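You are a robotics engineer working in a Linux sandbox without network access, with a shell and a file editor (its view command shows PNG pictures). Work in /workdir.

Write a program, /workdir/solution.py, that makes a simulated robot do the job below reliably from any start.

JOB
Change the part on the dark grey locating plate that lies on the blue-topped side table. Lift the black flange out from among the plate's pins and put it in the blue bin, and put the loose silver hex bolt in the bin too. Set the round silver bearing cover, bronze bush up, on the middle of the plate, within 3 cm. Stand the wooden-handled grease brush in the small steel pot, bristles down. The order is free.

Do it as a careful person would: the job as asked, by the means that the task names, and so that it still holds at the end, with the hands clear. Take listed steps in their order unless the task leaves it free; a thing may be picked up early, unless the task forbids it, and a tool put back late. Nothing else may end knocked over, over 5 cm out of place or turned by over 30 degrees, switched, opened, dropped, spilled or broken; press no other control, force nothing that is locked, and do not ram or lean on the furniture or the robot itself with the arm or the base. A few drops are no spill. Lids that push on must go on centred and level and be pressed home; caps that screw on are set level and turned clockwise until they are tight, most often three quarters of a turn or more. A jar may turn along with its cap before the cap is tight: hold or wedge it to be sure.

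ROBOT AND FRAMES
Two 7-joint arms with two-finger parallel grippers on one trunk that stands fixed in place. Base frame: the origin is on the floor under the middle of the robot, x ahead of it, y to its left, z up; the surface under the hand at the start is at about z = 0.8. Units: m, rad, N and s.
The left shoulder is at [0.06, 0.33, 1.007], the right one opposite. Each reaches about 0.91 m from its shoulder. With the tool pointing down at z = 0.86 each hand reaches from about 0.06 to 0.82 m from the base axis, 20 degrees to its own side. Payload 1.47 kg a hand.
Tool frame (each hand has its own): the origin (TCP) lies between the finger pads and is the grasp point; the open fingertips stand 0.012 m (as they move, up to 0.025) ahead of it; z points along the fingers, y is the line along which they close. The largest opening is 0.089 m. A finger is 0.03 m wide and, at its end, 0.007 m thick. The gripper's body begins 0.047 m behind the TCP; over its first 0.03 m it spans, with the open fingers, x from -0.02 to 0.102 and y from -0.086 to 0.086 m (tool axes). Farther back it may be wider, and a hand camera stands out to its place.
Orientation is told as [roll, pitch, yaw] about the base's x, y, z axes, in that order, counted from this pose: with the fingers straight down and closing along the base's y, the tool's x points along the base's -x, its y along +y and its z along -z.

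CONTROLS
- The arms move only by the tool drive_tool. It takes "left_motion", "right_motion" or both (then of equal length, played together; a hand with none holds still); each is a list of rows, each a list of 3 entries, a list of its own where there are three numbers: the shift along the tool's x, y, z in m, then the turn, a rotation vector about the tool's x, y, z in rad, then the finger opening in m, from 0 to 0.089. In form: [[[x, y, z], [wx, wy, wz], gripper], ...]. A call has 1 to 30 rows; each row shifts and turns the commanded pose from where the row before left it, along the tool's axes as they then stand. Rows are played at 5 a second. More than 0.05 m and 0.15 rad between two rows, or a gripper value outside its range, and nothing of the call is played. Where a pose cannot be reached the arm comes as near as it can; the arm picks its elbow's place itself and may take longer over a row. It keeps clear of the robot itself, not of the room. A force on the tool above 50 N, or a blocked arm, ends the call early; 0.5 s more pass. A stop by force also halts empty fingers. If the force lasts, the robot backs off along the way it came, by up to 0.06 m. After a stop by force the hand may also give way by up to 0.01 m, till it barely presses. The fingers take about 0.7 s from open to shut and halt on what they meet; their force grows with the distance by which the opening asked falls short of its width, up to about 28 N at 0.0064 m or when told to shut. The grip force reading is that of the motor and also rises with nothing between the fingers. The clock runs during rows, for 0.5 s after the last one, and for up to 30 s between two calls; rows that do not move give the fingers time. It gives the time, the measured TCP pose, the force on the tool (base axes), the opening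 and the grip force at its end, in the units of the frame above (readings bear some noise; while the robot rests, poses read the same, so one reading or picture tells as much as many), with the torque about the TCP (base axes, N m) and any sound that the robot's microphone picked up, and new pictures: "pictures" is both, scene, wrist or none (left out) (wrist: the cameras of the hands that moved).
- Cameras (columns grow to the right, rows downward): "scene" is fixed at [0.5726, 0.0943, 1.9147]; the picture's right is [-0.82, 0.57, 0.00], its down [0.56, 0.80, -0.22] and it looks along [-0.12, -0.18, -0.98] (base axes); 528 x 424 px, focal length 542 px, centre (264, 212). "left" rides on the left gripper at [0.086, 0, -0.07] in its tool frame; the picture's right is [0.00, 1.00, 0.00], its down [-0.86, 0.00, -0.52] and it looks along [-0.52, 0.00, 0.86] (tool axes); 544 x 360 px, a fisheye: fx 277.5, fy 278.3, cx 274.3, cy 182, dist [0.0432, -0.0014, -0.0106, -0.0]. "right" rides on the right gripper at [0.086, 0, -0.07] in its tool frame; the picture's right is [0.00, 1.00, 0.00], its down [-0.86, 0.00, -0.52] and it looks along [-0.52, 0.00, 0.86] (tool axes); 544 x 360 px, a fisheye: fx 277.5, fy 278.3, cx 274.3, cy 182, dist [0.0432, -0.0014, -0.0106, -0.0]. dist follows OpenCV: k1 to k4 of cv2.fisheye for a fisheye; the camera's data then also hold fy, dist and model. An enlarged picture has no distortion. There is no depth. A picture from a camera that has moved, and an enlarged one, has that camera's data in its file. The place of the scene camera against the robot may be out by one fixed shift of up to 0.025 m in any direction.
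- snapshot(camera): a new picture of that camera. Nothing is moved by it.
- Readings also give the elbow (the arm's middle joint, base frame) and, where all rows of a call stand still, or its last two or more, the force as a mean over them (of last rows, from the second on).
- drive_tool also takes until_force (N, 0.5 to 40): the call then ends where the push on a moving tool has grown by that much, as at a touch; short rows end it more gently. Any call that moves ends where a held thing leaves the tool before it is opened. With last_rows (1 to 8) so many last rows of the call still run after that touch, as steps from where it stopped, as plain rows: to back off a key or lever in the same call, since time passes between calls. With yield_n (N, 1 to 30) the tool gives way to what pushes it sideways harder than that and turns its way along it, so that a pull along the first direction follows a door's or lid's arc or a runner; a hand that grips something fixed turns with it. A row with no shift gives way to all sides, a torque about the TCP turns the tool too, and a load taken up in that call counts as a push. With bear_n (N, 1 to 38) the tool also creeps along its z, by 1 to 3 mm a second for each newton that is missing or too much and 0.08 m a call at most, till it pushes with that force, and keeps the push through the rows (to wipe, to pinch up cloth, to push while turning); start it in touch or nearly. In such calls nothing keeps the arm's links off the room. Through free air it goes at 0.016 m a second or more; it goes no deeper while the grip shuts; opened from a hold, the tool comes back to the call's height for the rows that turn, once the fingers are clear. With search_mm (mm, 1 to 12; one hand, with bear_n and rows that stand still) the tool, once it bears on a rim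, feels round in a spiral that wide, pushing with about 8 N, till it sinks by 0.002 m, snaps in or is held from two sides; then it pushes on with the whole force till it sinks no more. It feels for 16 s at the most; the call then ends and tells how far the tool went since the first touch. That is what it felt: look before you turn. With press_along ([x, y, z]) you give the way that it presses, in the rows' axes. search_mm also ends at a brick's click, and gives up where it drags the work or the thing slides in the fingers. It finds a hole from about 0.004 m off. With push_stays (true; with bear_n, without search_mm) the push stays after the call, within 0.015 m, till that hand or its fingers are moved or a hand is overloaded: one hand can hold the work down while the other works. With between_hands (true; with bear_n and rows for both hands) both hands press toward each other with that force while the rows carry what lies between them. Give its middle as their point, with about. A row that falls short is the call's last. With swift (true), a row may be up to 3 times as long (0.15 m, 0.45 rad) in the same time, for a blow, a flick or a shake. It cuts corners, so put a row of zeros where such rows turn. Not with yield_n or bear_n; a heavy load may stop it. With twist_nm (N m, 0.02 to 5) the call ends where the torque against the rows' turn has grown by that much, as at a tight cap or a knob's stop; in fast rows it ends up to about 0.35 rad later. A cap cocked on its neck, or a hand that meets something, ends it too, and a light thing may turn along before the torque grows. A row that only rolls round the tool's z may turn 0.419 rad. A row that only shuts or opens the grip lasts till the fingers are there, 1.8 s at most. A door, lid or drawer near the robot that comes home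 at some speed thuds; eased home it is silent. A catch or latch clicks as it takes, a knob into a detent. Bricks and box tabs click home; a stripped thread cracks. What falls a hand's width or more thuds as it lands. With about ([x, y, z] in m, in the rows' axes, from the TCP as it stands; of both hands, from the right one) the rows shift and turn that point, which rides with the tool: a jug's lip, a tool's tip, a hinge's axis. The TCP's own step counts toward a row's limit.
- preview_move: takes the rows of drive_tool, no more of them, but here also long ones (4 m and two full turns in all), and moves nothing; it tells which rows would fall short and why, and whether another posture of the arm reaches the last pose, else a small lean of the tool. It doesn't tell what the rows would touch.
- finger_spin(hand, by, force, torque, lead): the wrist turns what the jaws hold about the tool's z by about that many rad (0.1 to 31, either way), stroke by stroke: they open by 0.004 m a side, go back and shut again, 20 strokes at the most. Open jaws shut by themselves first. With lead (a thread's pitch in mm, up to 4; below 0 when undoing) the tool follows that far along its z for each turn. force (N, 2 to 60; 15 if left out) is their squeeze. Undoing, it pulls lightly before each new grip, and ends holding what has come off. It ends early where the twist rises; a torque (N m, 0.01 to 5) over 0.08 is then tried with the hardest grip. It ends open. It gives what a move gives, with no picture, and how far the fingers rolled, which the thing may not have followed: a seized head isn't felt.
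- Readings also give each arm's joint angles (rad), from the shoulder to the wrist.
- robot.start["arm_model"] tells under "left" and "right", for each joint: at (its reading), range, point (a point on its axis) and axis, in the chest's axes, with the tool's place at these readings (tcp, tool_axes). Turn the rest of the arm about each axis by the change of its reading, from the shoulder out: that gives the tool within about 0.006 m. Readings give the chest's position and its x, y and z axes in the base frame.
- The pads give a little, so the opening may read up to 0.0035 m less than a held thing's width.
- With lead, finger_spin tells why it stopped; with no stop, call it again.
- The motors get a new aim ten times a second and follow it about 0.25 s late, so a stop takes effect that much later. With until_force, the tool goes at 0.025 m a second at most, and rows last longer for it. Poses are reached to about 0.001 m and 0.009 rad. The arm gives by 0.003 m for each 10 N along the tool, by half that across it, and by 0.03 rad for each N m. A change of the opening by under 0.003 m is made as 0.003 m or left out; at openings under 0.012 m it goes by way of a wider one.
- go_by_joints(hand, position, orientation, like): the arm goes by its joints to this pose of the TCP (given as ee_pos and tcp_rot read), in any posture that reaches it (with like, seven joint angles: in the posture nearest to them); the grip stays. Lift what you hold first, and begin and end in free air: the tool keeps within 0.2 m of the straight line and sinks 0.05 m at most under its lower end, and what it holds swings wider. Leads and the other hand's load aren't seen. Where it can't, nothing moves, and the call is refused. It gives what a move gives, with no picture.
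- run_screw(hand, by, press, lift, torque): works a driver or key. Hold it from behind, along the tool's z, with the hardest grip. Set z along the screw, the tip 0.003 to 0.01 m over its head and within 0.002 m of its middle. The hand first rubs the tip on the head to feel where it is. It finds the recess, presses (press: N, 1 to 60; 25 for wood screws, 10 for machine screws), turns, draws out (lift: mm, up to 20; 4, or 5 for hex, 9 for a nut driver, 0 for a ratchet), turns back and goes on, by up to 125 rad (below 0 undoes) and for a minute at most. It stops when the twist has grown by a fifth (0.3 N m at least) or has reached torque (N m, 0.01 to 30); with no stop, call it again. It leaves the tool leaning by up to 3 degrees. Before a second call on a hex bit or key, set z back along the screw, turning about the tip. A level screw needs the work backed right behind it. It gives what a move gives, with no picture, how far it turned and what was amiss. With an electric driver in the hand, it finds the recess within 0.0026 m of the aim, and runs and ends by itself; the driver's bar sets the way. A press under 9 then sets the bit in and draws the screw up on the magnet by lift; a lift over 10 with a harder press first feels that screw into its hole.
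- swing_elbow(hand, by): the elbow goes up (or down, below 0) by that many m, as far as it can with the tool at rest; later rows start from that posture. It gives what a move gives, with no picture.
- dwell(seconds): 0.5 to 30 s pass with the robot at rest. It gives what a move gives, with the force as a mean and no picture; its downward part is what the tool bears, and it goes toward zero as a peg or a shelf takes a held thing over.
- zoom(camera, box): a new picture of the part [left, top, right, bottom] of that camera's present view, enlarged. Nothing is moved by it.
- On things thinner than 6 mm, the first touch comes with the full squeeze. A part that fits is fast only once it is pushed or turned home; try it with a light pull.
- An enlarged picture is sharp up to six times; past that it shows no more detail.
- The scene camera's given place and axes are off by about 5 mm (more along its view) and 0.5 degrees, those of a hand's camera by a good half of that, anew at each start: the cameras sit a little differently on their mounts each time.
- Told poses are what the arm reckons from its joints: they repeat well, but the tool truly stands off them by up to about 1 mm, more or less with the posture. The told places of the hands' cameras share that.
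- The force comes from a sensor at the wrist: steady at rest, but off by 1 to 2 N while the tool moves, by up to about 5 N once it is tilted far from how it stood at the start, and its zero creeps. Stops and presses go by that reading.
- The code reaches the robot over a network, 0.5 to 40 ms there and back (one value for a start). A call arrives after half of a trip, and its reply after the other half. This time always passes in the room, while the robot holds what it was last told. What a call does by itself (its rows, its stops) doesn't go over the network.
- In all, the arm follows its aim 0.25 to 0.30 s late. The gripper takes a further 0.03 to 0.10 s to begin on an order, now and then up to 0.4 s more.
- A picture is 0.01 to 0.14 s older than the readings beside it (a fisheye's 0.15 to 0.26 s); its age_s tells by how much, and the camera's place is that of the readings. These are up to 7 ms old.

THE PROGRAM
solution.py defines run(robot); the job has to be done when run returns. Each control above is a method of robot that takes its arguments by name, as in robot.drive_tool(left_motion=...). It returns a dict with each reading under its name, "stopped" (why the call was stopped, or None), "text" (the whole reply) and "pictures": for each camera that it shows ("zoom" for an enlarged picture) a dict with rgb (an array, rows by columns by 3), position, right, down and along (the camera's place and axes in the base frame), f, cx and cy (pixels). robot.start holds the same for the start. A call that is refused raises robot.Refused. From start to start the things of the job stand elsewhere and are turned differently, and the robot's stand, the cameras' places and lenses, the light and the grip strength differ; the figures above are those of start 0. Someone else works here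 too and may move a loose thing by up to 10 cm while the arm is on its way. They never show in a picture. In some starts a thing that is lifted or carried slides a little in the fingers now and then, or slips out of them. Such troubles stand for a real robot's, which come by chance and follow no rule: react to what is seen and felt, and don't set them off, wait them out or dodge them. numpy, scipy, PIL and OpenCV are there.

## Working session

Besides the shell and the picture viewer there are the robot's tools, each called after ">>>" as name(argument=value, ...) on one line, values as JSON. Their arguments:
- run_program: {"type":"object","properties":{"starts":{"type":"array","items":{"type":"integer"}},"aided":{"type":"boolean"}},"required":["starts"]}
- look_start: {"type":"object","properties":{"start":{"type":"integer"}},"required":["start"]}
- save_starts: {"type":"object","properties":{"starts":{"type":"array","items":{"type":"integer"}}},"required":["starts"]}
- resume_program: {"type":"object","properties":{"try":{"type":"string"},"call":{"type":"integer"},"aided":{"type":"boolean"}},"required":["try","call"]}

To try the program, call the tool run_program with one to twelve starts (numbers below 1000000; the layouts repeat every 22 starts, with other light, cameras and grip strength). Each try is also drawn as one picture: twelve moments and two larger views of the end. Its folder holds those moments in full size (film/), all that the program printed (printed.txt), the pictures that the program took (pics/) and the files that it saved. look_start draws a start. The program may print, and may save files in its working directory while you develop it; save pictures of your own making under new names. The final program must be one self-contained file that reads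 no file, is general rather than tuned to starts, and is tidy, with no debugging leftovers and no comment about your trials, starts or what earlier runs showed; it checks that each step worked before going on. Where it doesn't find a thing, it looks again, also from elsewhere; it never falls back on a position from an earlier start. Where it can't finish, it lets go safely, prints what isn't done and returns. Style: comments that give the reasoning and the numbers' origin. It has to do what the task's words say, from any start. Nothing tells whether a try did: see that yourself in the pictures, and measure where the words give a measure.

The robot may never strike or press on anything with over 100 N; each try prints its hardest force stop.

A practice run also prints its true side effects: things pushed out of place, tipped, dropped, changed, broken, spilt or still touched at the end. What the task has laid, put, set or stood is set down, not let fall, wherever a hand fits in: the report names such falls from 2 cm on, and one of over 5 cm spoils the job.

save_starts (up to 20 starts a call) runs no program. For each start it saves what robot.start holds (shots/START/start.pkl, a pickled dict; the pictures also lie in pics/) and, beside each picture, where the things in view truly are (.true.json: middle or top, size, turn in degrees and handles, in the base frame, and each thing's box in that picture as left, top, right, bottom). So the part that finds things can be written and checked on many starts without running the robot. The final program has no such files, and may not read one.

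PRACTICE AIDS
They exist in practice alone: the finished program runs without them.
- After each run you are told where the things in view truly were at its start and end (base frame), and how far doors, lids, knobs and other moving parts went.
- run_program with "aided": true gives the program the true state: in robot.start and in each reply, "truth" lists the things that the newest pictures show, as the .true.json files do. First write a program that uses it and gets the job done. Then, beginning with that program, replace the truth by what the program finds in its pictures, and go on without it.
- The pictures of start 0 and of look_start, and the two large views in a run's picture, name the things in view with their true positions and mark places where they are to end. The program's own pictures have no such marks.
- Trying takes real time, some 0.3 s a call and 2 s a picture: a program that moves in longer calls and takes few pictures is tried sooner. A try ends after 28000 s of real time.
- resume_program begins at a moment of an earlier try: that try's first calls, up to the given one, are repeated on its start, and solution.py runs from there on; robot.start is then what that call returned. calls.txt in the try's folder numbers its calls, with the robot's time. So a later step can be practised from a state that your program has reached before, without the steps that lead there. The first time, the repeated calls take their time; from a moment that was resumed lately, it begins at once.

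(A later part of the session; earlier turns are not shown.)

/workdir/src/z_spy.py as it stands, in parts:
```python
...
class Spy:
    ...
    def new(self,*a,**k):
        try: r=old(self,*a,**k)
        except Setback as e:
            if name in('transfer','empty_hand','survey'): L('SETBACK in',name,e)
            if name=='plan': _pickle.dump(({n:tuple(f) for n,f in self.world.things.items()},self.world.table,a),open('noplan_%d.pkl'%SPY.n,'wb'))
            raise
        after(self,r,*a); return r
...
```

View /workdir/runs/029_start42/film.png

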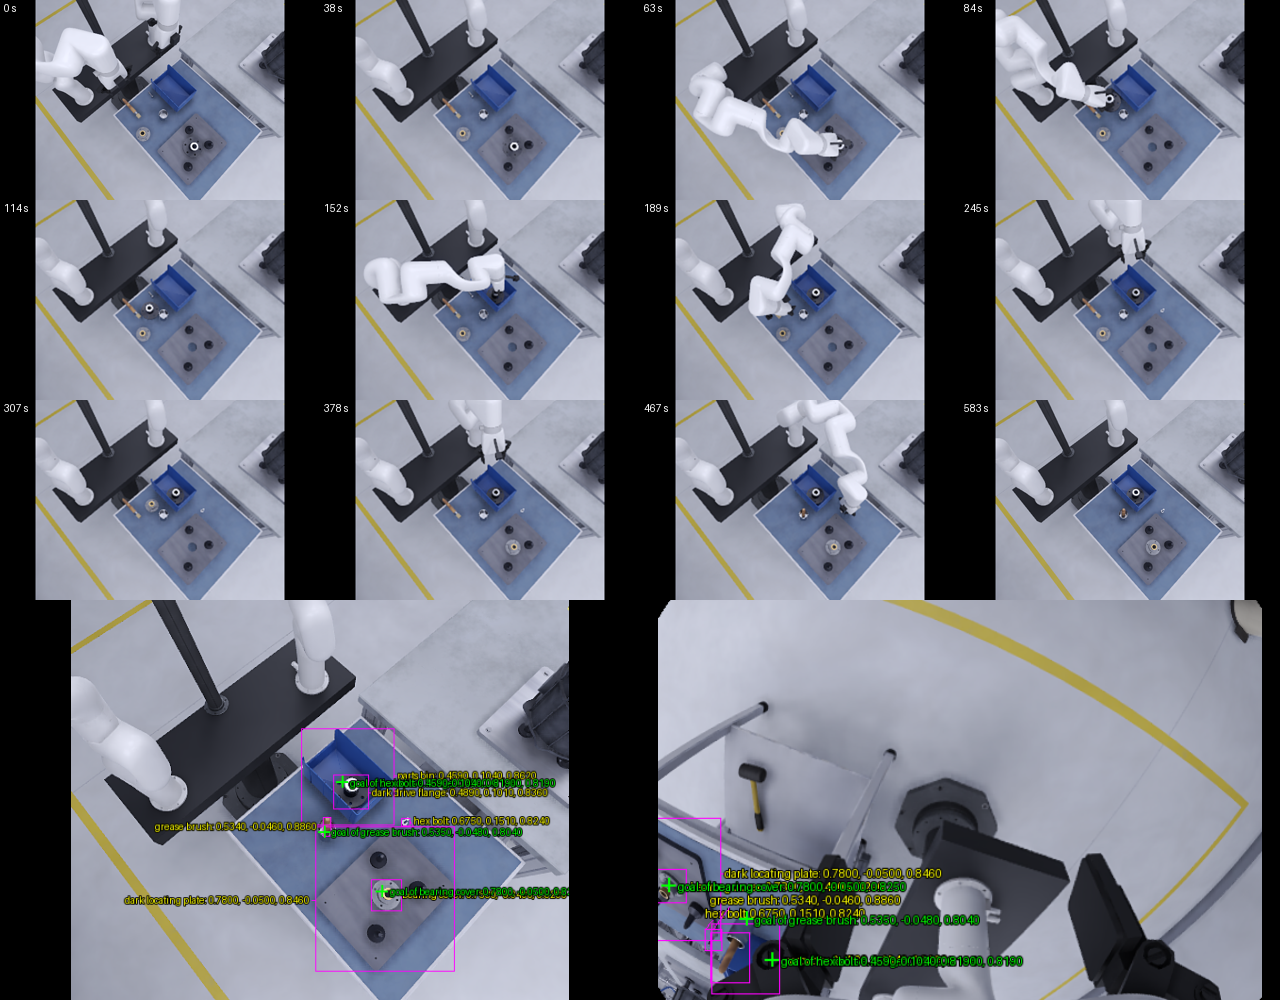

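```bash
cd /workdir && ls runs/029_start42/pics | tail -80 | tr '\n' ' '; cat src/a_shapes.py
```

```text
305_zoom.json 305_zoom.png 307_left.json 307_left.png 308_zoom.json 308_zoom.png 309_zoom.json 309_zoom.png 310_zoom.json 310_zoom.png 311_zoom.json 311_zoom.png 318_zoom.json 318_zoom.png 319_zoom.json 319_zoom.png 320_zoom.json 320_zoom.png 321_zoom.json 321_zoom.png 323_left.json 323_left.png 327_left.json 327_left.png 328_zoom.json 328_zoom.png 329_zoom.json 329_zoom.png 330_zoom.json 330_zoom.png 331_zoom.json 331_zoom.png 333_left.json 333_left.png 334_zoom.json 334_zoom.png 335_zoom.json 335_zoom.png 336_zoom.json 336_zoom.png 337_zoom.json 337_zoom.png 342_zoom.json 342_zoom.png 343_zoom.json 343_zoom.png 344_zoom.json 344_zoom.png 345_zoom.json 345_zoom.png 348_left.json 348_left.png 351_zoom.json 351_zoom.png 352_zoom.json 352_zoom.png 353_zoom.json 353_zoom.png 354_zoom.json 354_zoom.png 356_left.json 356_left.png 359_zoom.json 359_zoom.png 360_zoom.json 360_zoom.png 361_zoom.json 361_zoom.png 362_zoom.json 362_zoom.png 365_left.json 365_left.png 367_left.json 367_left.png 369_left.json 369_left.png 373_right.json 373_right.png 375_right.json 375_right.png """Change the part on the locating plate and tidy away the bolt and the brush.

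Each thing is known by its shape only; where it is comes from the pictures.
Each transfer runs: find everything from above, plan grip and set-down together, look again
from close by, grip, check the width, carry, look again, lower until it touches, let go.
The next look from above checks the result; whatever is not in its place then is done again.
Units are m, rad and N, in the robot's base frame unless a comment says otherwise.
"""
from collections import namedtuple
from contextlib import suppress
from functools import lru_cache
from itertools import product

import cv2
import numpy as np
from scipy.spatial import ConvexHull, cKDTree
from scipy.spatial.transform import Rotation, Slerp

# ---------------------------------------------------------------------------
# Shapes. Sizes were measured on close pictures of the parts and of the gripper.
# ---------------------------------------------------------------------------

UP = np.array([0.0, 0.0, 1.0])
TABLE_Z = 0.8                       # from the task
OPEN = 0.089                        # the gripper's largest opening

# Round things as outlines of (radius, height), standing the way they are to end.
PROFILE = {
    'flange': [(0.0125, 0), (0.056, 0), (0.056, 0.012), (0.024, 0.012), (0.024, 0.057),
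               (0.02, 0.065), (0.0125, 0.065)],
    'cover': [(0.0155, 0), (0.042, 0), (0.042, 0.008), (0.026, 0.008), (0.026, 0.03),
              (0.0155, 0.03), (0.0155, 0.044), (0.0105, 0.044)],
    'pot': [(0, 0), (0.0245, 0), (0.0255, 0.08), (0.0228, 0.08)],
    'brush': [(0, 0), (0.0108, 0), (0.012, 0.025), (0.011, 0.045), (0.0087, 0.155),
              (0.005, 0.165), (0, 0.165)],
    'bolt': [(0, 0), (0.009, 0), (0.009, 0.008), (0.005, 0.008), (0.005, 0.048), (0, 0.048)],
}
LYING = {'brush': 0.012, 'bolt': 0.008}     # these lie on their side, with the axis this high
# A toppled flange or cover rests on its two outer edges, which puts its axis this far from upright.
ON_SIDE = {'flange': 2.17, 'cover': 2.21}
LEVER = {'plate': 0.165, 'bin': 0.12, 'brush': 0.08, 'bolt': 0.024}        # half lengths of the oblong things
POT_FLOOR = 0.004
PLATE_HALF, PLATE_TOP = (0.125, 0.165), 0.014
PINS = [(0.055, -0.092), (-0.08, 0.054), (0.055, 0.074)]        # from the plate's middle
PIN_PROFILE = [(0.025, 0.014), (0.025, 0.034), (0.011, 0.05), (0.01, 0.078), (0.004, 0.092), (0, 0.092)]
# The bin's x runs from its low front wall to its back wall, which has a ledge inside.
# Over the front wall the side walls turn inward by as much as that ledge.
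BIN_HALF, BIN_FOOT = (0.1175, 0.0735), (0.114, 0.07)
BIN_TOP, BIN_LIP, BIN_FLOOR, BIN_WALL, BIN_LEDGE = 0.125, 0.063, 0.003, 0.003, 0.011


class Frame(namedtuple('Frame', 'p R')):
    """A place and the axes there (the columns of R)."""

    def apply(self, points):
        return np.asarray(points) @ self.R.T + self.p

    def inverse(self):
        return Frame(-self.R.T @ self.p, self.R.T)

    def __matmul__(self, other):
        return Frame(self.apply(other.p), self.R @ other.R)

    @property
    def axis(self):
        return self.R[:, 2]


class Pose(namedtuple('Pose', 'p heading tilt roll', defaults=[0.0])):
    """A tool pose. heading is the compass direction of the camera's side of the tool; a positive tilt
    swings the fingers from straight down toward it, which raises the camera. With no roll they close level.
    In planning, p and heading may be arrays: many poses that lean alike."""

    @staticmethod
    def of(frame):
        heading, roll, pitch = Rotation.from_matrix(frame.R * [1, -1, -1]).as_euler('ZXY')
        return Pose(frame.p, heading, -pitch, roll)

    @property
    def frame(self):
        return Frame(self.p, turn('ZXY', [self.heading, self.roll, -self.tilt]) * [1, -1, -1])

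    def at_height(self, z):
        return self._replace(p=np.array([self.p[0], self.p[1], z]))

    def raised(self, by):
        return self._replace(p=self.p + by * UP)


STILL = Frame(np.zeros(3), np.eye(3))


def turn(axis, angle):
    return Rotation.from_euler(axis, angle).as_matrix()


def wrap(angle):
    return (angle + np.pi) % (2 * np.pi) - np.pi


def unit(v):
    return v / (np.linalg.norm(v, axis=-1, keepdims=True) + 1e-12)


def bearing(v):
    return np.arctan2(v[..., 1], v[..., 0])


def level(angle):
    """The level unit vector at this bearing."""
    return np.stack([np.cos(angle), np.sin(angle), np.zeros_like(angle)], -1)


def headed(v, headings):
    """The vector turned about the vertical by each of these angles."""
    return v[0] * level(headings) + v[1] * level(headings + np.pi / 2) + v[2] * UP


def apart(a, b):
    """The distance between two places as seen from above."""
    return float(np.hypot(a[0] - b[0], a[1] - b[1]))


def spaced(a, b, step):
    """Points from a to b, at most step apart."""
    return np.linspace(a, b, int(np.ceil(np.linalg.norm(np.subtract(b, a)) / step)) + 1)


def revolve(profile, step):
    """Points on the surface of a round thing."""
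    rings = [r * level(np.linspace(0, 2 * np.pi, int(2 * np.pi * r / step) + 2)) + z * UP
             for a, b in zip(profile, profile[1:]) for r, z in spaced(a, b, step)]
    return np.vstack(rings)


def ball(radius):
    return radius * unit(block([-1] * 3, [1] * 3, 0.25))


def block(low, high, step):
    """Points on the faces of a box."""
    grid = np.stack(np.meshgrid(*[spaced(a, b, step) for a, b in zip(low, high)]), -1).reshape(-1, 3)
    return grid[(np.isclose(grid, low) | np.isclose(grid, high)).any(1)]


@lru_cache(None)
def solid_parts(name, step):
    """A thing's surface as point sets, each about convex, without the faces that others stand on."""
    if name == 'plate':
        return [revolve(PIN_PROFILE, step) + [x, y, 0] for x, y in PINS]
    if name == 'bin':
        x, y = BIN_HALF
        return [block((-x, y - BIN_WALL, 0), (x, y, BIN_TOP), step),
                block((-x, -y, 0), (x, BIN_WALL - y, BIN_TOP), step),
                block((x - BIN_LEDGE, -y, 0), (x, y, BIN_TOP), step),
                block((-x, -y, 0), (2 * BIN_WALL - x, y, BIN_LIP), step),
                block((-x, y - BIN_LEDGE, 0), (BIN_WALL - x, y, BIN_TOP), step),
                block((-x, -y, 0), (BIN_WALL - x, BIN_LEDGE - y, BIN_TOP), step)]
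    profile = PROFILE[name]
    return [revolve(pair, step) for pair in zip(profile, profile[1:])]


def middle(name, thing):
    return thing.apply([0, 0, PROFILE[name][-1][1] / 2]) if name in PROFILE else thing.p


def radius_of(name):
    return max(radius for radius, _ in PROFILE[name])


def lean_of(thing):
    return np.arccos(min(thing.axis[2], 1))


def toppled(name, thing):
    """Whether a flange or cover leans by more than closing fingers would set right."""
    return name in ON_SIDE and lean_of(thing) > 0.45


def yaw_of(name, thing):
    """Which way a thing points; 0 for one that is round from above."""
    if name in LYING or toppled(name, thing):
        return bearing(thing.axis)
    return 0.0 if name in PROFILE else bearing(thing.R[:, 0])


def lever_of(name, thing):
    """How far a thing's outline moves for each rad that it turns on the ground."""
    return radius_of(name) if toppled(name, thing) else LEVER.get(name, 0)


def shifted_by(name, before, after):
    """How far a thing's outer parts have moved."""
    return (apart(middle(name, before), middle(name, after))
            + lever_of(name, after) * abs(wrap(yaw_of(name, after) - yaw_of(name, before))))


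def ground_at(things, places):
    """The height of what one would stand on at these places: table, plate or the bin's floor."""
    places = np.asarray(places)[..., :2]
    ground = np.full(places.shape[:-1], TABLE_Z)
    for name, half, z in (('plate', PLATE_HALF, PLATE_TOP), ('bin', BIN_HALF, BIN_FLOOR)):
        if name in things:
            over = (np.abs((places - things[name].p[:2]) @ things[name].R[:2, :2]) < half).all(-1)
            ground = np.where(over, TABLE_Z + z, ground)
    return ground


def gap_to(things, places):
    """How far each place is, as seen from above, from anything that stands up from the ground."""
    solids = np.vstack([thing.apply(part) for name, thing in things.items() for part in solid_parts(name, 0.01)])
    return cKDTree(solids[:, :2]).query(places[..., :2])[0]


def depth_within(outline, places):
    """How far inside the convex hull of an outline each place lies; below 0 outside."""
    sides = ConvexHull(outline).equations
    return -(places[..., :2] @ sides[:, :2].T + sides[:, 2]).max(-1)


def supports(name, things):
    """Plate and bin stand on the table; the others may also rest on or in those two."""
    return things if name in PROFILE else {}


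def by_opening(opening, values):
    """The finger linkage was measured at these four openings."""
    return float(np.interp(opening, [0.02, 0.045, 0.06, OPEN], values))


def finger_reach(opening):
    """How far the fingertips stand ahead of the TCP."""
    return by_opening(opening, [0.025, 0.0235, 0.021, 0.012])


@lru_cache(100)
def hand_parts(opening, step):
    """The gripper's surface in the tool frame, as convex point sets."""
    parts = [block((-0.022, -0.051, -0.08), (0.03, 0.051, -0.047), step),           # palm, thickening backward
             block((-0.03, -0.05, -0.11), (0.034, 0.05, -0.08), step),
             block((-0.038, -0.047, -0.15), (0.038, 0.047, -0.11), step),
             revolve([(0.04, -0.27), (0.04, -0.15)], step),                         # wrist
             block((-0.057, -0.016, -0.119), (-0.03, 0.016, -0.083), step),         # box on the back
             block([-0.013] * 3, [0.013] * 3, step) @ turn('y', -0.54).T + [0.091, 0, -0.083],   # camera
             spaced((0.035, 0, -0.12), (0.08, 0, -0.09), step)]                     # its stalk
    tip, half = finger_reach(opening), opening / 2
    # The outer link runs from the finger's root out to a knuckle and back into the palm.
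    knuckle = (0, by_opening(opening, [0.061, 0.072, 0.0775, 0.086]),
               by_opening(opening, [-0.044, -0.051, -0.056, -0.069]))
    link = np.vstack([spaced((0, half + 0.016, tip - 0.042), knuckle, step),
                      spaced(knuckle, (0, 0.05, knuckle[2] - 0.022), step), [(0, half, tip - 0.05)]])
    finger = [block((-0.015, half, tip - 0.05), (0.015, half + 0.007, tip), step),
              block((-0.012, half, tip - 0.05), (0.012, half + 0.014, tip - 0.011), step),
              np.vstack([link + [x, 0, 0] for x in spaced(-0.007, 0.007, step)])]
    return parts + finger + [part * [1, -1, 1] for part in finger]
```

```bash
cd /workdir && python -c "
from PIL import Image
a=[Image.open('runs/029_start42/pics/%s.png'%n) for n in ('323_left','327_left','333_left')]
w=Image.new('RGB',(544*2,720))
for i,x in enumerate(a): w.paste(x,((i%2)*544,(i//2)*360))
w.save('view/g.png')"; cat src/b_vision.py
```

```text
# ---------------------------------------------------------------------------
# Seeing. Each thing has marks: places on or beside it where a picture should show an edge
# or a colour. Its pose is the one whose marks, projected into the picture, fit best.
# ---------------------------------------------------------------------------

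BLUE, GREY, WARM, DARK, BLACK, EDGE = range(6)      # kinds of mark
WORK_MIDDLE, WORK_REACH = np.array([0.6, 0, TABLE_Z]), 0.45     # the square ahead that the arms can work in
DIRECTIONS = 8                              # edges are told apart by direction in this many steps
STEEP = np.sin(np.radians(35))              # seen flatter than this, a thing has the room behind it, not the table

Marks = namedtuple('Marks', 'points tangents kinds weights')
# fit is about 0.1 by chance and 1 for a perfect match; seen is the share of the marks in view.
Match = namedtuple('Match', 'frame fit seen')


def ramp(x, zero, one):
    return np.clip((x - zero) / (one - zero), 0, 1)


def log_colours(picture, floor=8):
    """In logarithms, light and colour cast are mere offsets. The floor calms the grain in the dark."""
    return np.log(cv2.GaussianBlur(picture['rgb'].astype(np.float32), (0, 0), 0.7) + floor)


def table_colour(picture):
    """The table top's colour as this camera renders it."""
    view = View(picture, 0)
    ahead = block((0.3, -0.2, TABLE_Z), (0.9, 0.25, TABLE_Z), 0.005)
    logs = log_colours(picture)[view.pixels(view.project(ahead[view.shows(ahead)]))]
    logs = logs[logs[:, 1] > np.log(60)]
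    blueness = logs[:, 2] - logs[:, 0]
    # Straight ahead of the robot, about a third is greyer than the top (plate, arms) and a seventh is bluer (bin).
    guess = np.percentile(blueness, 57)
    for _ in range(3):
        top = np.abs(blueness - guess) < 0.06
        guess = np.median(blueness[top])
    return np.median(logs[top], axis=0)


class View:
    """A picture, with a map for each kind of mark that tells from 0 to 255 how well a pixel suits it."""

    def __init__(self, picture, table, robot_parts=(), error=STILL):
        self.picture = picture
        axes = np.array([picture[key] for key in ('right', 'down', 'along')]).T
        self.camera = Frame(np.array(picture['position']), axes) @ error
        logs = log_colours(picture) - table
        # Against the table top the bin is 0.2 to 0.8 bluer; steel is 0.2 less blue, wood and bronze 0.55 or more.
        blueness = logs[..., 2] - logs[..., 0]
        # A glare on steel, burnt out to white, has lost the colour cast and must not pass for wood.
        warm = ramp(blueness, -0.36, -0.48) * ramp(picture['rgb'][..., 2].astype(np.float32), 240, 215)
        # Blackened steel is about 0.6 darker than the top, the flange's bore about 1.5.
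        dark, black = ramp(logs[..., 1], -0.2, -0.9), ramp(logs[..., 1], -0.8, -1.5)
        colours = [ramp(blueness, 0.1, 0.25), ramp(blueness, -0.06, -0.15) - warm, warm, dark, black]
        self.maps = [(255 * m).astype(np.uint8) for m in colours + self._edges()]
        self.covered = np.pad(np.zeros(np.subtract(blueness.shape, 4), np.uint8), 2, constant_values=1)
        self.cover(robot_parts)

    def cover(self, parts):
        """Mark what these convex parts hide."""
        self.softened = {}
        for part in parts:
            ahead = part[(part - self.camera.p) @ self.camera.axis > 0.005]
            if len(ahead):
                outline = cv2.convexHull(self.project(ahead).astype(np.int32))
                cv2.fillConvexPoly(self.covered, outline, 1)
                cv2.polylines(self.covered, [outline], True, 1, 5)

    def _edges(self):
        logs = log_colours(self.picture, 25)
        dx, dy = cv2.Sobel(logs, -1, 1, 0), cv2.Sobel(logs, -1, 0, 1)
        # With doubled angles an edge counts alike whichever of its sides is the brighter one.
        doubled, power = ((dy - 1j * dx) ** 2).sum(2), (dx ** 2 + dy ** 2).sum(2) + 1e-9
        strength = np.sqrt(power)
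        # Any edge well above the grain comes near 1 along its crest.
        crest = strength / (cv2.dilate(strength, np.ones((5, 5))) + 3 * np.median(strength))
        return [crest * np.clip((doubled * np.complex64(np.exp(-2j * np.pi * k / DIRECTIONS))).real / power, 0, 1) ** 2
                for k in range(DIRECTIONS)]

    def project(self, points):
        lens = self.picture
        x, y, z = np.moveaxis((points - self.camera.p) @ self.camera.R, -1, 0)
        if lens.get('model') == 'fisheye':
            aside = np.hypot(x, y) + 1e-9
            angle = np.minimum(np.arctan2(aside, z), 1.5)
            scale = angle * np.polyval([*lens['dist'][::-1], 1], angle ** 2) / aside
        else:
            scale = 1 / np.maximum(z, 1e-3)
        return np.stack([lens['cx'] + lens['f'] * scale * x, lens['cy'] + lens.get('fy', lens['f']) * scale * y], -1)

    def soften(self, slack, place):
        """The maps, widened so that a mark near this place still scores when it is off by slack."""
        n = int(round(min(12, slack * self.picture['f'] / np.linalg.norm(place - self.camera.p))))
        if n not in self.softened:
            disc = cv2.getStructuringElement(cv2.MORPH_ELLIPSE, (2 * n + 1, 2 * n + 1))
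            maps = np.array([cv2.GaussianBlur(cv2.dilate(m, disc) if kind >= EDGE else m, (0, 0), 0.4 + 0.5 * n)
                             for kind, m in enumerate(self.maps)])
            # What the robot hides, or lies outside the picture, speaks neither for nor against a pose.
            maps[:EDGE, self.covered > 0], maps[EDGE:, self.covered > 0] = 128, 50
            self.softened[n] = maps
        return self.softened[n]

    def pixels(self, places):
        rows, columns = self.covered.shape
        return np.clip(places[..., 1], 0, rows - 1).astype(int), np.clip(places[..., 0], 0, columns - 1).astype(int)

    def shows(self, points):
        return self.covered[self.pixels(self.project(points))] == 0

    def read(self, maps, points, tangents, kinds):
        places = self.project(points)
        direction = np.round(bearing(self.project(points + 1e-4 * tangents) - places) * DIRECTIONS / np.pi).astype(int)
        return maps[(kinds + (kinds == EDGE) * (direction % DIRECTIONS), *self.pixels(places))] / np.float32(255)


def ring(radius, z, x=0.0, y=0.0):
    angles = np.linspace(0, 2 * np.pi, 32, endpoint=False)
    return radius * level(angles) + [x, y, z], level(angles + np.pi / 2)


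def lines(*paths, step=0.005):
    """Points and tangents along paths of straight pieces."""
    pieces = [spaced(a, b, step) for path in paths for a, b in zip(path, path[1:])]
    return np.vstack([(p[1:] + p[:-1]) / 2 for p in pieces]), np.vstack([unit(p[1:] - p[:-1]) for p in pieces])


def rectangle(half, grow, z):
    x, y = np.add(half, grow)
    return lines([(x, y, z), (-x, y, z), (-x, -y, z), (x, -y, z), (x, y, z)], step=0.015)


def flanks(profile, eye, angle=np.pi / 2):
    """Two lines along a round thing, this far round from the side that faces the eye."""
    return lines(*[[r * level(bearing(eye) + side) + z * UP for r, z in profile] for side in (angle, -angle)])


def plate_marks():
    """A grey rectangle with three dark pins."""
    groups = [(EDGE, 4, rectangle(PLATE_HALF, 0, PLATE_TOP)),
              (GREY, 2, rectangle(PLATE_HALF, -0.01, PLATE_TOP)), (GREY, -2, rectangle(PLATE_HALF, 0.012, 0.007))]
    for x, y in PINS:
        groups += [(EDGE, 0.5, ring(0.025, 0.034, x, y)),
                   (DARK, 1, ring(0.016, 0.0445, x, y)), (DARK, -1, ring(0.036, 0.034, x, y))]
    return groups


def bin_marks():
    """A blue box. From straight above, only the ledge and the side walls' front ends tell front from back."""
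    (x, y), top, lip = BIN_HALF, BIN_TOP, BIN_LIP

    def rim(grow):
        side = np.array([(-x - grow, y + grow, lip), (-x - grow, y + grow, top), (x + grow, y + grow, top)])
        return lines([*side, *(side[::-1] * [1, -1, 1]), side[0]], step=0.01)

    def front_ends(*path):
        return lines(*[[(a - x, side * (y - b), top) for a, b in path] for side in (1, -1)], step=0.002)

    ledge = lines([(x - BIN_LEDGE, side * (y - BIN_LEDGE), top - BIN_LEDGE) for side in (1, -1)])
    return [(EDGE, 5, rim(0)), (EDGE, 1, ledge), (EDGE, 1, front_ends((0, 0.002), (0, BIN_LEDGE))),
            (EDGE, 2, rectangle(BIN_FOOT, 0, 0)), (EDGE, 1, rectangle(BIN_FOOT, -0.002, BIN_FLOOR)),
            (BLUE, 3, rim(-0.003)), (BLUE, 1, front_ends((0.002, 0.003), (0.002, 0.009))), (BLUE, -3, rim(0.008)),
            (BLUE, 1, rectangle(BIN_FOOT, -0.015, BIN_FLOOR)), (BLUE, -3, rectangle(BIN_FOOT, 0.012, 0))]


def bolt_marks(eye):
    """The bolt lies with its x up and its tip 3 mm down. It looks grey only where it mirrors the room: on the
    head's top, on the next face if seen from aside, and on the shank in a band half way round toward the eye."""
    def band(path, step):
        path = np.array(path) @ turn('z', bearing(eye) / 2).T
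        return lines(path - np.outer(path[:, 2] / 0.048, [0.003, 0, 0]), step=step)

    def faces(path, step):
        angles = (0, np.copysign(np.pi / 3, bearing(eye))) if abs(bearing(eye)) > np.pi / 6 else (0,)
        return lines(*[np.array(path) @ turn('z', angle).T for angle in angles], step=step)

    head = [(0.008, y, z) for y, z in ((-0.0046, 0.008), (-0.0046, 0), (0.0046, 0), (0.0046, 0.008))]
    shank = [(0.003, y, z) for y, z in ((-0.004, 0.01), (-0.004, 0.048), (0.004, 0.048), (0.004, 0.01))]
    around = [(0.005, y, z) for y, z in ((0.009, 0.012), (0.009, 0.054), (-0.009, 0.054), (-0.009, 0.012))]
    behind = [(0.005, y, z) for y, z in ((0.013, 0.008), (0.008, -0.007), (-0.008, -0.007), (-0.013, 0.008))]
    return [(EDGE, 2, faces(head, 0.002)), (EDGE, 3, band(shank, 0.003)),
            (GREY, 1.5, faces([(0.008, -0.004, 0.004), (0.008, 0.004, 0.004)], 0.001)),
            (GREY, 3, band([(0.005, 0, 0.01), (0.005, 0, 0.047)], 0.002)),
            (GREY, -3, band(around, 0.003)), (GREY, -2, lines(behind, step=0.003))]


def side_marks(name, eye):
    """A flange or cover that shows its side or its underside. It lies in its own shadow, so darkness tells little."""
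    profile = PROFILE[name]
    edges = [(EDGE, 2, ring(*profile[1])), (EDGE, 2, ring(*profile[2])),
             (EDGE, 2, flanks(profile[3:5], eye)), (EDGE, 1, ring(*profile[4]))]
    if name == 'cover':
        return edges + [(EDGE, 1, flanks(profile[5:7], eye)), (EDGE, 1, ring(*profile[6])),
                        (WARM, 2, flanks(profile[5:7], eye, 0.4)), (WARM, -2, flanks(profile[3:5], eye, 0.4))]
    return edges + [(EDGE, 1, ring(*profile[0])), (EDGE, 1, ring(*profile[-1])),
                    (DARK, 1, ring(0.047, 0)), (DARK, 1, ring(0.047, 0.012)), (DARK, -1, ring(0.07, 0.006))]


def mark_groups(name, eye):
    """(kind, weight, points and tangents) in the thing's frame. The plainer a feature shows, the more it weighs.
    Each colour also has marks of opposite weight where it must not be, so that a bare surface scores nothing."""
    if name == 'plate':
        return plate_marks()
    if name == 'bin':
        return bin_marks()
    if name == 'bolt':
        return bolt_marks(eye)
    if name == 'flange':                    # a dark bore in a bright hub, which unlike the cover's is not bronze
        dark = BLACK if np.linalg.norm(eye) < 0.3 else DARK         # right under a hand, both are in its shadow
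        return [(EDGE, 2, ring(0.0125, 0.065)), (EDGE, 2, ring(0.02, 0.065)), (EDGE, 3, ring(0.056, 0.012)),
                (dark, 2, ring(0.008, 0.065)), (dark, -2, ring(0.016, 0.065)), (WARM, -3, ring(0.014, 0.065))]
    if name == 'cover':                     # with the bronze bush up
        return [(EDGE, 3, ring(0.042, 0.008)), (EDGE, 1.5, ring(0.0155, 0.044)), (EDGE, 1.5, ring(0.0105, 0.044)),
                (WARM, 3, ring(0.013, 0.044)), (WARM, -3, ring(0.034, 0.008))]
    profile = PROFILE[name]
    if name == 'pot':
        # Its outside mirrors the table, which leaves the rim and, from above, the grey inside to go by.
        rim, sides = [(EDGE, 3, ring(0.0255, 0.08)), (EDGE, 3, ring(0.0228, 0.08))], flanks(profile[1:3], eye)
        if unit(eye - 0.08 * UP)[2] < STEEP:
            return rim + [(EDGE, 6, sides)]
        return rim + [(EDGE, 1, sides), (GREY, 2, ring(0.019, 0.08)), (GREY, -2, ring(0.032, 0.08))]
    # On the brush, the steel ferrule between warm bristles and warm handle tells which end is which.
    bristles, ferrule, handle = [flanks(part, eye, 0.4) for part in (profile[1:3], profile[2:4], profile[3:6])]
    around = flanks([(0, -0.008), (0.018, 0), (0.015, 0.165), (0, 0.173)], eye)
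    return [(EDGE, 3, flanks(profile[1:-1], eye)), *[(EDGE, 1, ring(r, z)) for r, z in profile[1:4]],
            (WARM, 1.5, bristles), (WARM, -1.5, ferrule), (WARM, 3, handle), (WARM, -3, around)]


def inside(name, points, grow):
    """Which points, in the thing's frame, lie within it once it is grown by that much."""
    x, y, z = np.moveaxis(points, -1, 0)

    def within(profile, radius):
        radii, heights = np.array(profile).T
        widest = np.maximum if grow > 0 else np.minimum
        return radius < widest(*[np.interp(z + dz, heights, radii, -1, -1) for dz in (grow, -grow)]) + grow

    if name in PROFILE:
        return within(PROFILE[name], np.hypot(x, y))
    half = PLATE_HALF if name == 'plate' else BIN_HALF
    out = np.maximum(np.abs(x) - half[0], np.abs(y) - half[1])
    if name == 'plate':
        nearest_pin = np.min([np.hypot(x - px, y - py) for px, py in PINS], axis=0)
        return (out < grow) & (z < PLATE_TOP - 0.001) | within(PIN_PROFILE, nearest_pin)
    out = out + (BIN_HALF[0] - BIN_FOOT[0]) * (1 - z / BIN_TOP)
    top = np.where((x < 0) & (np.abs(y) < half[1] - BIN_LEDGE - grow), BIN_LIP, BIN_TOP)
    return (out < grow) & (out > -BIN_WALL - abs(grow)) & (z < top + grow)


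def in_the_way(name, points, eye, grow, stretch=(0.003, 0.25)):
    """Whether the thing lies on this stretch of the line from each point to the eye, all in its frame."""
    steps = np.arange(*stretch, 0.003)[:, None, None]
    return inside(name, points + steps * unit(eye - points), grow).any(0)


def hidden_by(others, points, eye):
    hidden = np.zeros(len(points), bool)
    for name, frame in others.items():
        hidden |= in_the_way(name, frame.inverse().apply(points), frame.inverse().apply(eye), 0.003)
    return hidden


def gather(groups):
    return Marks(*map(np.concatenate, zip(*[
        (points, tangents, np.full(len(points), kind), np.full(len(points), weight / len(points)))
        for kind, weight, (points, tangents) in groups])))


def marks_of(name, thing, eye):
    """The marks that the thing itself leaves in sight of the eye, weighted so that a perfect match scores 1."""
    eye = thing.inverse().apply(eye)
    from_side = toppled(name, thing) or (name in ON_SIDE and eye[2] < 0)
    marks = gather((side_marks if from_side else mark_groups)(name, eye))
    # A mark beside the thing is also of no use with the thing behind it.
    beside = ~inside(name, marks.points, 0.002) & (marks.weights < 0)
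    keep = ~(beside & in_the_way(name, marks.points, eye, 0.001, (-0.15, 0)))
    if name != 'bolt':                      # whose marks all face the eye
        keep &= ~in_the_way(name, marks.points, eye, -0.0007)
    points, tangents, kinds, weights = [field[keep] for field in marks]
    return Marks(thing.apply(points), tangents @ thing.R.T, kinds, weights / max(weights.clip(0).sum(), 1e-9))


def resting(name, place, yaw, things, lean):
    """The thing as it stands, leans or lies at this place on the table, on the plate or in the bin."""
    place = np.array([place[0], place[1], ground_at(things, place)])
    if not lean:
        return Frame(place, turn('z', yaw))
    height = LYING.get(name, max(r * np.sin(lean) - z * np.cos(lean) for r, z in PROFILE[name]))
    foot = place + height * UP - PROFILE[name][-1][1] / 2 * np.sin(lean) * level(yaw)
    return Frame(foot, turn('z', yaw + np.pi) @ turn('y', -lean))


def sweep(view, name, centre, reach, others, lean):
    """The likeliest resting poses on a grid round the centre, by the marks that show from above."""
    model = resting(name, (0, 0), 0.0, {}, lean)
    lever = lever_of(name, model)
    step = max(round(lever / 20, 3), 0.002)                     # about a fortieth of its length
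    turns = 1 if not lever else 36 if lever < 0.03 else 72      # each moves its ends by about two steps
    marks = marks_of(name, model, 100 * UP)
    points, tangents = marks.points - TABLE_Z * UP, marks.tangents
    n, pad = int(reach / step), int(np.hypot(*points[:, :2].T).max() / step) + 1
    grid = np.moveaxis(np.mgrid[-n - pad:n + pad + 1, -n - pad:n + pad + 1], 0, -1) * step + centre[:2]
    grid = np.dstack([grid, ground_at(supports(name, others), grid)])
    maps = view.soften(0.8 * step, grid[n + pad, n + pad])

    # With the picture redrawn from above at a mark's height, moving the thing is a mere shift.
    @lru_cache(None)
    def from_above(height, kind, direction):
        return view.read(maps, grid + height * step * UP, level(direction * np.pi / DIRECTIONS), kind)

    best, best_yaw = np.full((2 * n + 1,) * 2, -1, np.float32), np.zeros((2 * n + 1,) * 2)
    for yaw in np.linspace(0, 2 * np.pi, turns, endpoint=False):
        cells = np.round(points @ turn('z', yaw).T / step).astype(int) + [pad, pad, 0]
        directions = np.round((bearing(tangents) + yaw) * DIRECTIONS / np.pi) % DIRECTIONS * (marks.kinds == EDGE)
        score = sum(np.float32(weight) * from_above(height, kind, direction)[i:i + 2 * n + 1, j:j + 2 * n + 1]
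                    for (i, j, height), kind, direction, weight in zip(cells, marks.kinds, directions, marks.weights))
        best_yaw[score > best] = yaw
        best = np.maximum(best, score)
    peaks = np.argwhere(best == cv2.dilate(best, np.ones((9, 9))))
    peaks = peaks[np.argsort(-best[tuple(peaks.T)])[:150]]
    places = grid[tuple((peaks + pad).T)]
    clear = ~hidden_by(others, places + points[:, 2].max() * UP, view.camera.p)
    return [(place, best_yaw[i, j]) for place, (i, j) in zip(places[clear], peaks[clear])]


def align(view, marks, pivot, shifts, turns):
    """The small motion that makes the marks fit best, and their score then. shifts and turns (about
    the pivot) are vectors that say in which ways, and by about how much, they may be off. Each round
    tries a cloud of motions and draws the next cloud round the best fifth, on ever sharper maps."""
    moves = np.array([[*shift, 0, 0, 0] for shift in shifts] + [[0, 0, 0, *spin] for spin in turns])

    def scores(amounts, slack):
        twists = amounts @ moves
        spins = Rotation.from_rotvec(-twists[:, 3:]).as_matrix()
        points = (marks.points - pivot) @ spins + pivot + twists[:, None, :3]
        return view.read(view.soften(slack, pivot), points, marks.tangents @ spins, marks.kinds) @ marks.weights

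    mean, spread, random = np.zeros(len(moves)), np.eye(len(moves)), np.random.default_rng(0)
    for slack in np.geomspace(np.linalg.norm(shifts[0]) / 2, 0.0003, 4 + len(moves)):
        amounts = random.multivariate_normal(mean, spread, 40 * len(moves))
        # A slight pull toward the first guess settles what the picture leaves open.
        order = np.argsort(0.002 * (amounts ** 2).sum(1) - scores(amounts, slack))
        best = amounts[order[:len(order) // 5]]
        mean, spread = best.mean(0), (best - mean).T @ (best - mean) / len(best) + 0.05 * spread
    twist = mean @ moves
    spin = Rotation.from_rotvec(twist[3:]).as_matrix()
    return Frame(pivot + twist[:3] - spin @ pivot, spin), float(scores(mean[None], 0.0008)[0])


def refine(view, name, frame, shifts, turns, others):
    """The best match near a pose, by those marks that nothing hides."""
    marks = marks_of(name, frame, view.camera.p)
    clear = ~hidden_by(others, marks.points, view.camera.p) & view.shows(marks.points)
    marks = Marks(*[field[clear] for field in marks])
    for colour in range(EDGE):              # with part of the marks hidden, a plain surface must still score nothing
        wanted, unwanted = [(marks.kinds == colour) & (sign * marks.weights > 0) for sign in (1, -1)]
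        marks.weights[wanted] *= min(1, -marks.weights[unwanted].sum() / (marks.weights[wanted].sum() + 1e-9))
    seen = marks.weights.clip(0).sum()
    if seen < 0.1:
        return Match(frame, 0.0, seen)
    motion, score = align(view, marks, middle(name, frame), shifts, turns)
    return Match(motion @ frame, score / seen, seen)


def refine_resting(view, name, frame, others, off=0.004):
    """The best match among poses that slide and turn on the ground."""
    slides, lever = off * np.eye(3)[:2], lever_of(name, frame)
    match = refine(view, name, frame, slides, [off / lever * UP] if lever else [], others)
    sight = unit(view.camera.p - middle(name, frame))
    if name not in ON_SIDE or match.seen < 0.7 or sight[2] < STEEP:
        return match
    # After a fall these two may lean on something. The picture leaves their distance open; the ground settles it.
    leaning = refine(view, name, match.frame, 0.006 * np.eye(3), 0.15 * match.frame.R.T[:2], others)
    if leaning.fit < max(SURE, match.fit + 0.06):       # with more freedom, stray edges fit better too
        return match
    body = leaning.frame.apply(np.vstack(solid_parts(name, 0.003)))
    lift = (ground_at(others, body) - body[:, 2]).max()
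    return leaning._replace(frame=Frame(leaning.frame.p + lift * sight / sight[2], leaning.frame.R))


def search(view, name, centre, reach, others, leans=(0,)):
    """The best match within reach of the centre, among poses that lean by about one of these angles."""
    ends = (0, np.pi) if name in ('bin', 'bolt') else (0,)          # from above, their two ends look much alike
    matches = [refine_resting(view, name, resting(name, place, yaw + end, supports(name, others), lean), others)
               for lean in ([np.pi / 2] if name in LYING else leans)
               for place, yaw in sweep(view, name, centre, reach, others, lean)[:8] for end in ends]
    if not matches:
        return Match(None, 0.0, 0.0)
    best = max(matches, key=lambda match: match.fit * np.sqrt(match.seen))
    return refine_resting(view, name, best.frame, others, 0.002)


def camera_error(view, outline, guess, about):
    """The motion, in the camera's own frame, from its told place to its true one. It is found
    from where an outline shows whose place is known; guess is about where it seems to be moved."""
    motion = guess
    for off in (0.005, 0.002, 0.001):
        marks = gather([(EDGE, 1, (motion.apply(outline[0]), outline[1]))])
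        shifts = off * view.camera.R.T * [[1], [1], [2]]            # the task says: more along its view
        motion = align(view, marks, marks.points.mean(0), shifts, [0.005 * about])[0] @ motion
    return view.camera.inverse() @ motion.inverse() @ view.camera


def finger_outline(tool):
    """The edges of the fully open fingers that their camera sees against the room."""
    pad = [(-0.014, 0.0448, -0.023), (-0.014, 0.0448, 0.01), (0.012, 0.0448, 0.01)]
    back = [(0.013, 0.0474, 0.0118), (0.013, 0.0537, 0.0118), (0.013, 0.0547, -0.026)]
    link = [(0.013, 0.063, -0.039), (0.013, 0.0706, -0.047)]
    paths = [tool.apply(np.multiply(path, [1, side, 1])) for path in (pad, back, link) for side in (1, -1)]
    return lines(*paths, step=0.001)


def edges_of(things, eye):
    """The edges that these things show to the eye, as points and tangents."""
    marks = Marks(*map(np.concatenate, zip(*[marks_of(name, frame, eye) for name, frame in things.items()])))
    return marks.points[marks.kinds == EDGE], marks.tangents[marks.kinds == EDGE]


def table_outline(view):
    """The convex outline of the largest patch of the table's colour at the table's height."""
    grid = np.moveaxis(np.mgrid[0.1:1.2:0.004, -0.6:0.6:0.004], 0, -1)
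    points = np.dstack([grid, np.full(grid.shape[:2], TABLE_Z)])
    maps = view.soften(0.002, WORK_MIDDLE)
    blue, grey, warm, dark = [view.read(maps, points, UP, kind) for kind in (BLUE, GREY, WARM, DARK)]
    bare = (blue + grey + warm < 0.5) & (dark < 0.4)
    bare = cv2.morphologyEx(bare.astype(np.uint8), cv2.MORPH_OPEN, np.ones((5, 5)))
    _, labels, sizes, _ = cv2.connectedComponentsWithStats(bare)
    return cv2.convexHull(grid[labels == 1 + np.argmax(sizes[1:, cv2.CC_STAT_AREA])].astype(np.float32))[:, 0]
```

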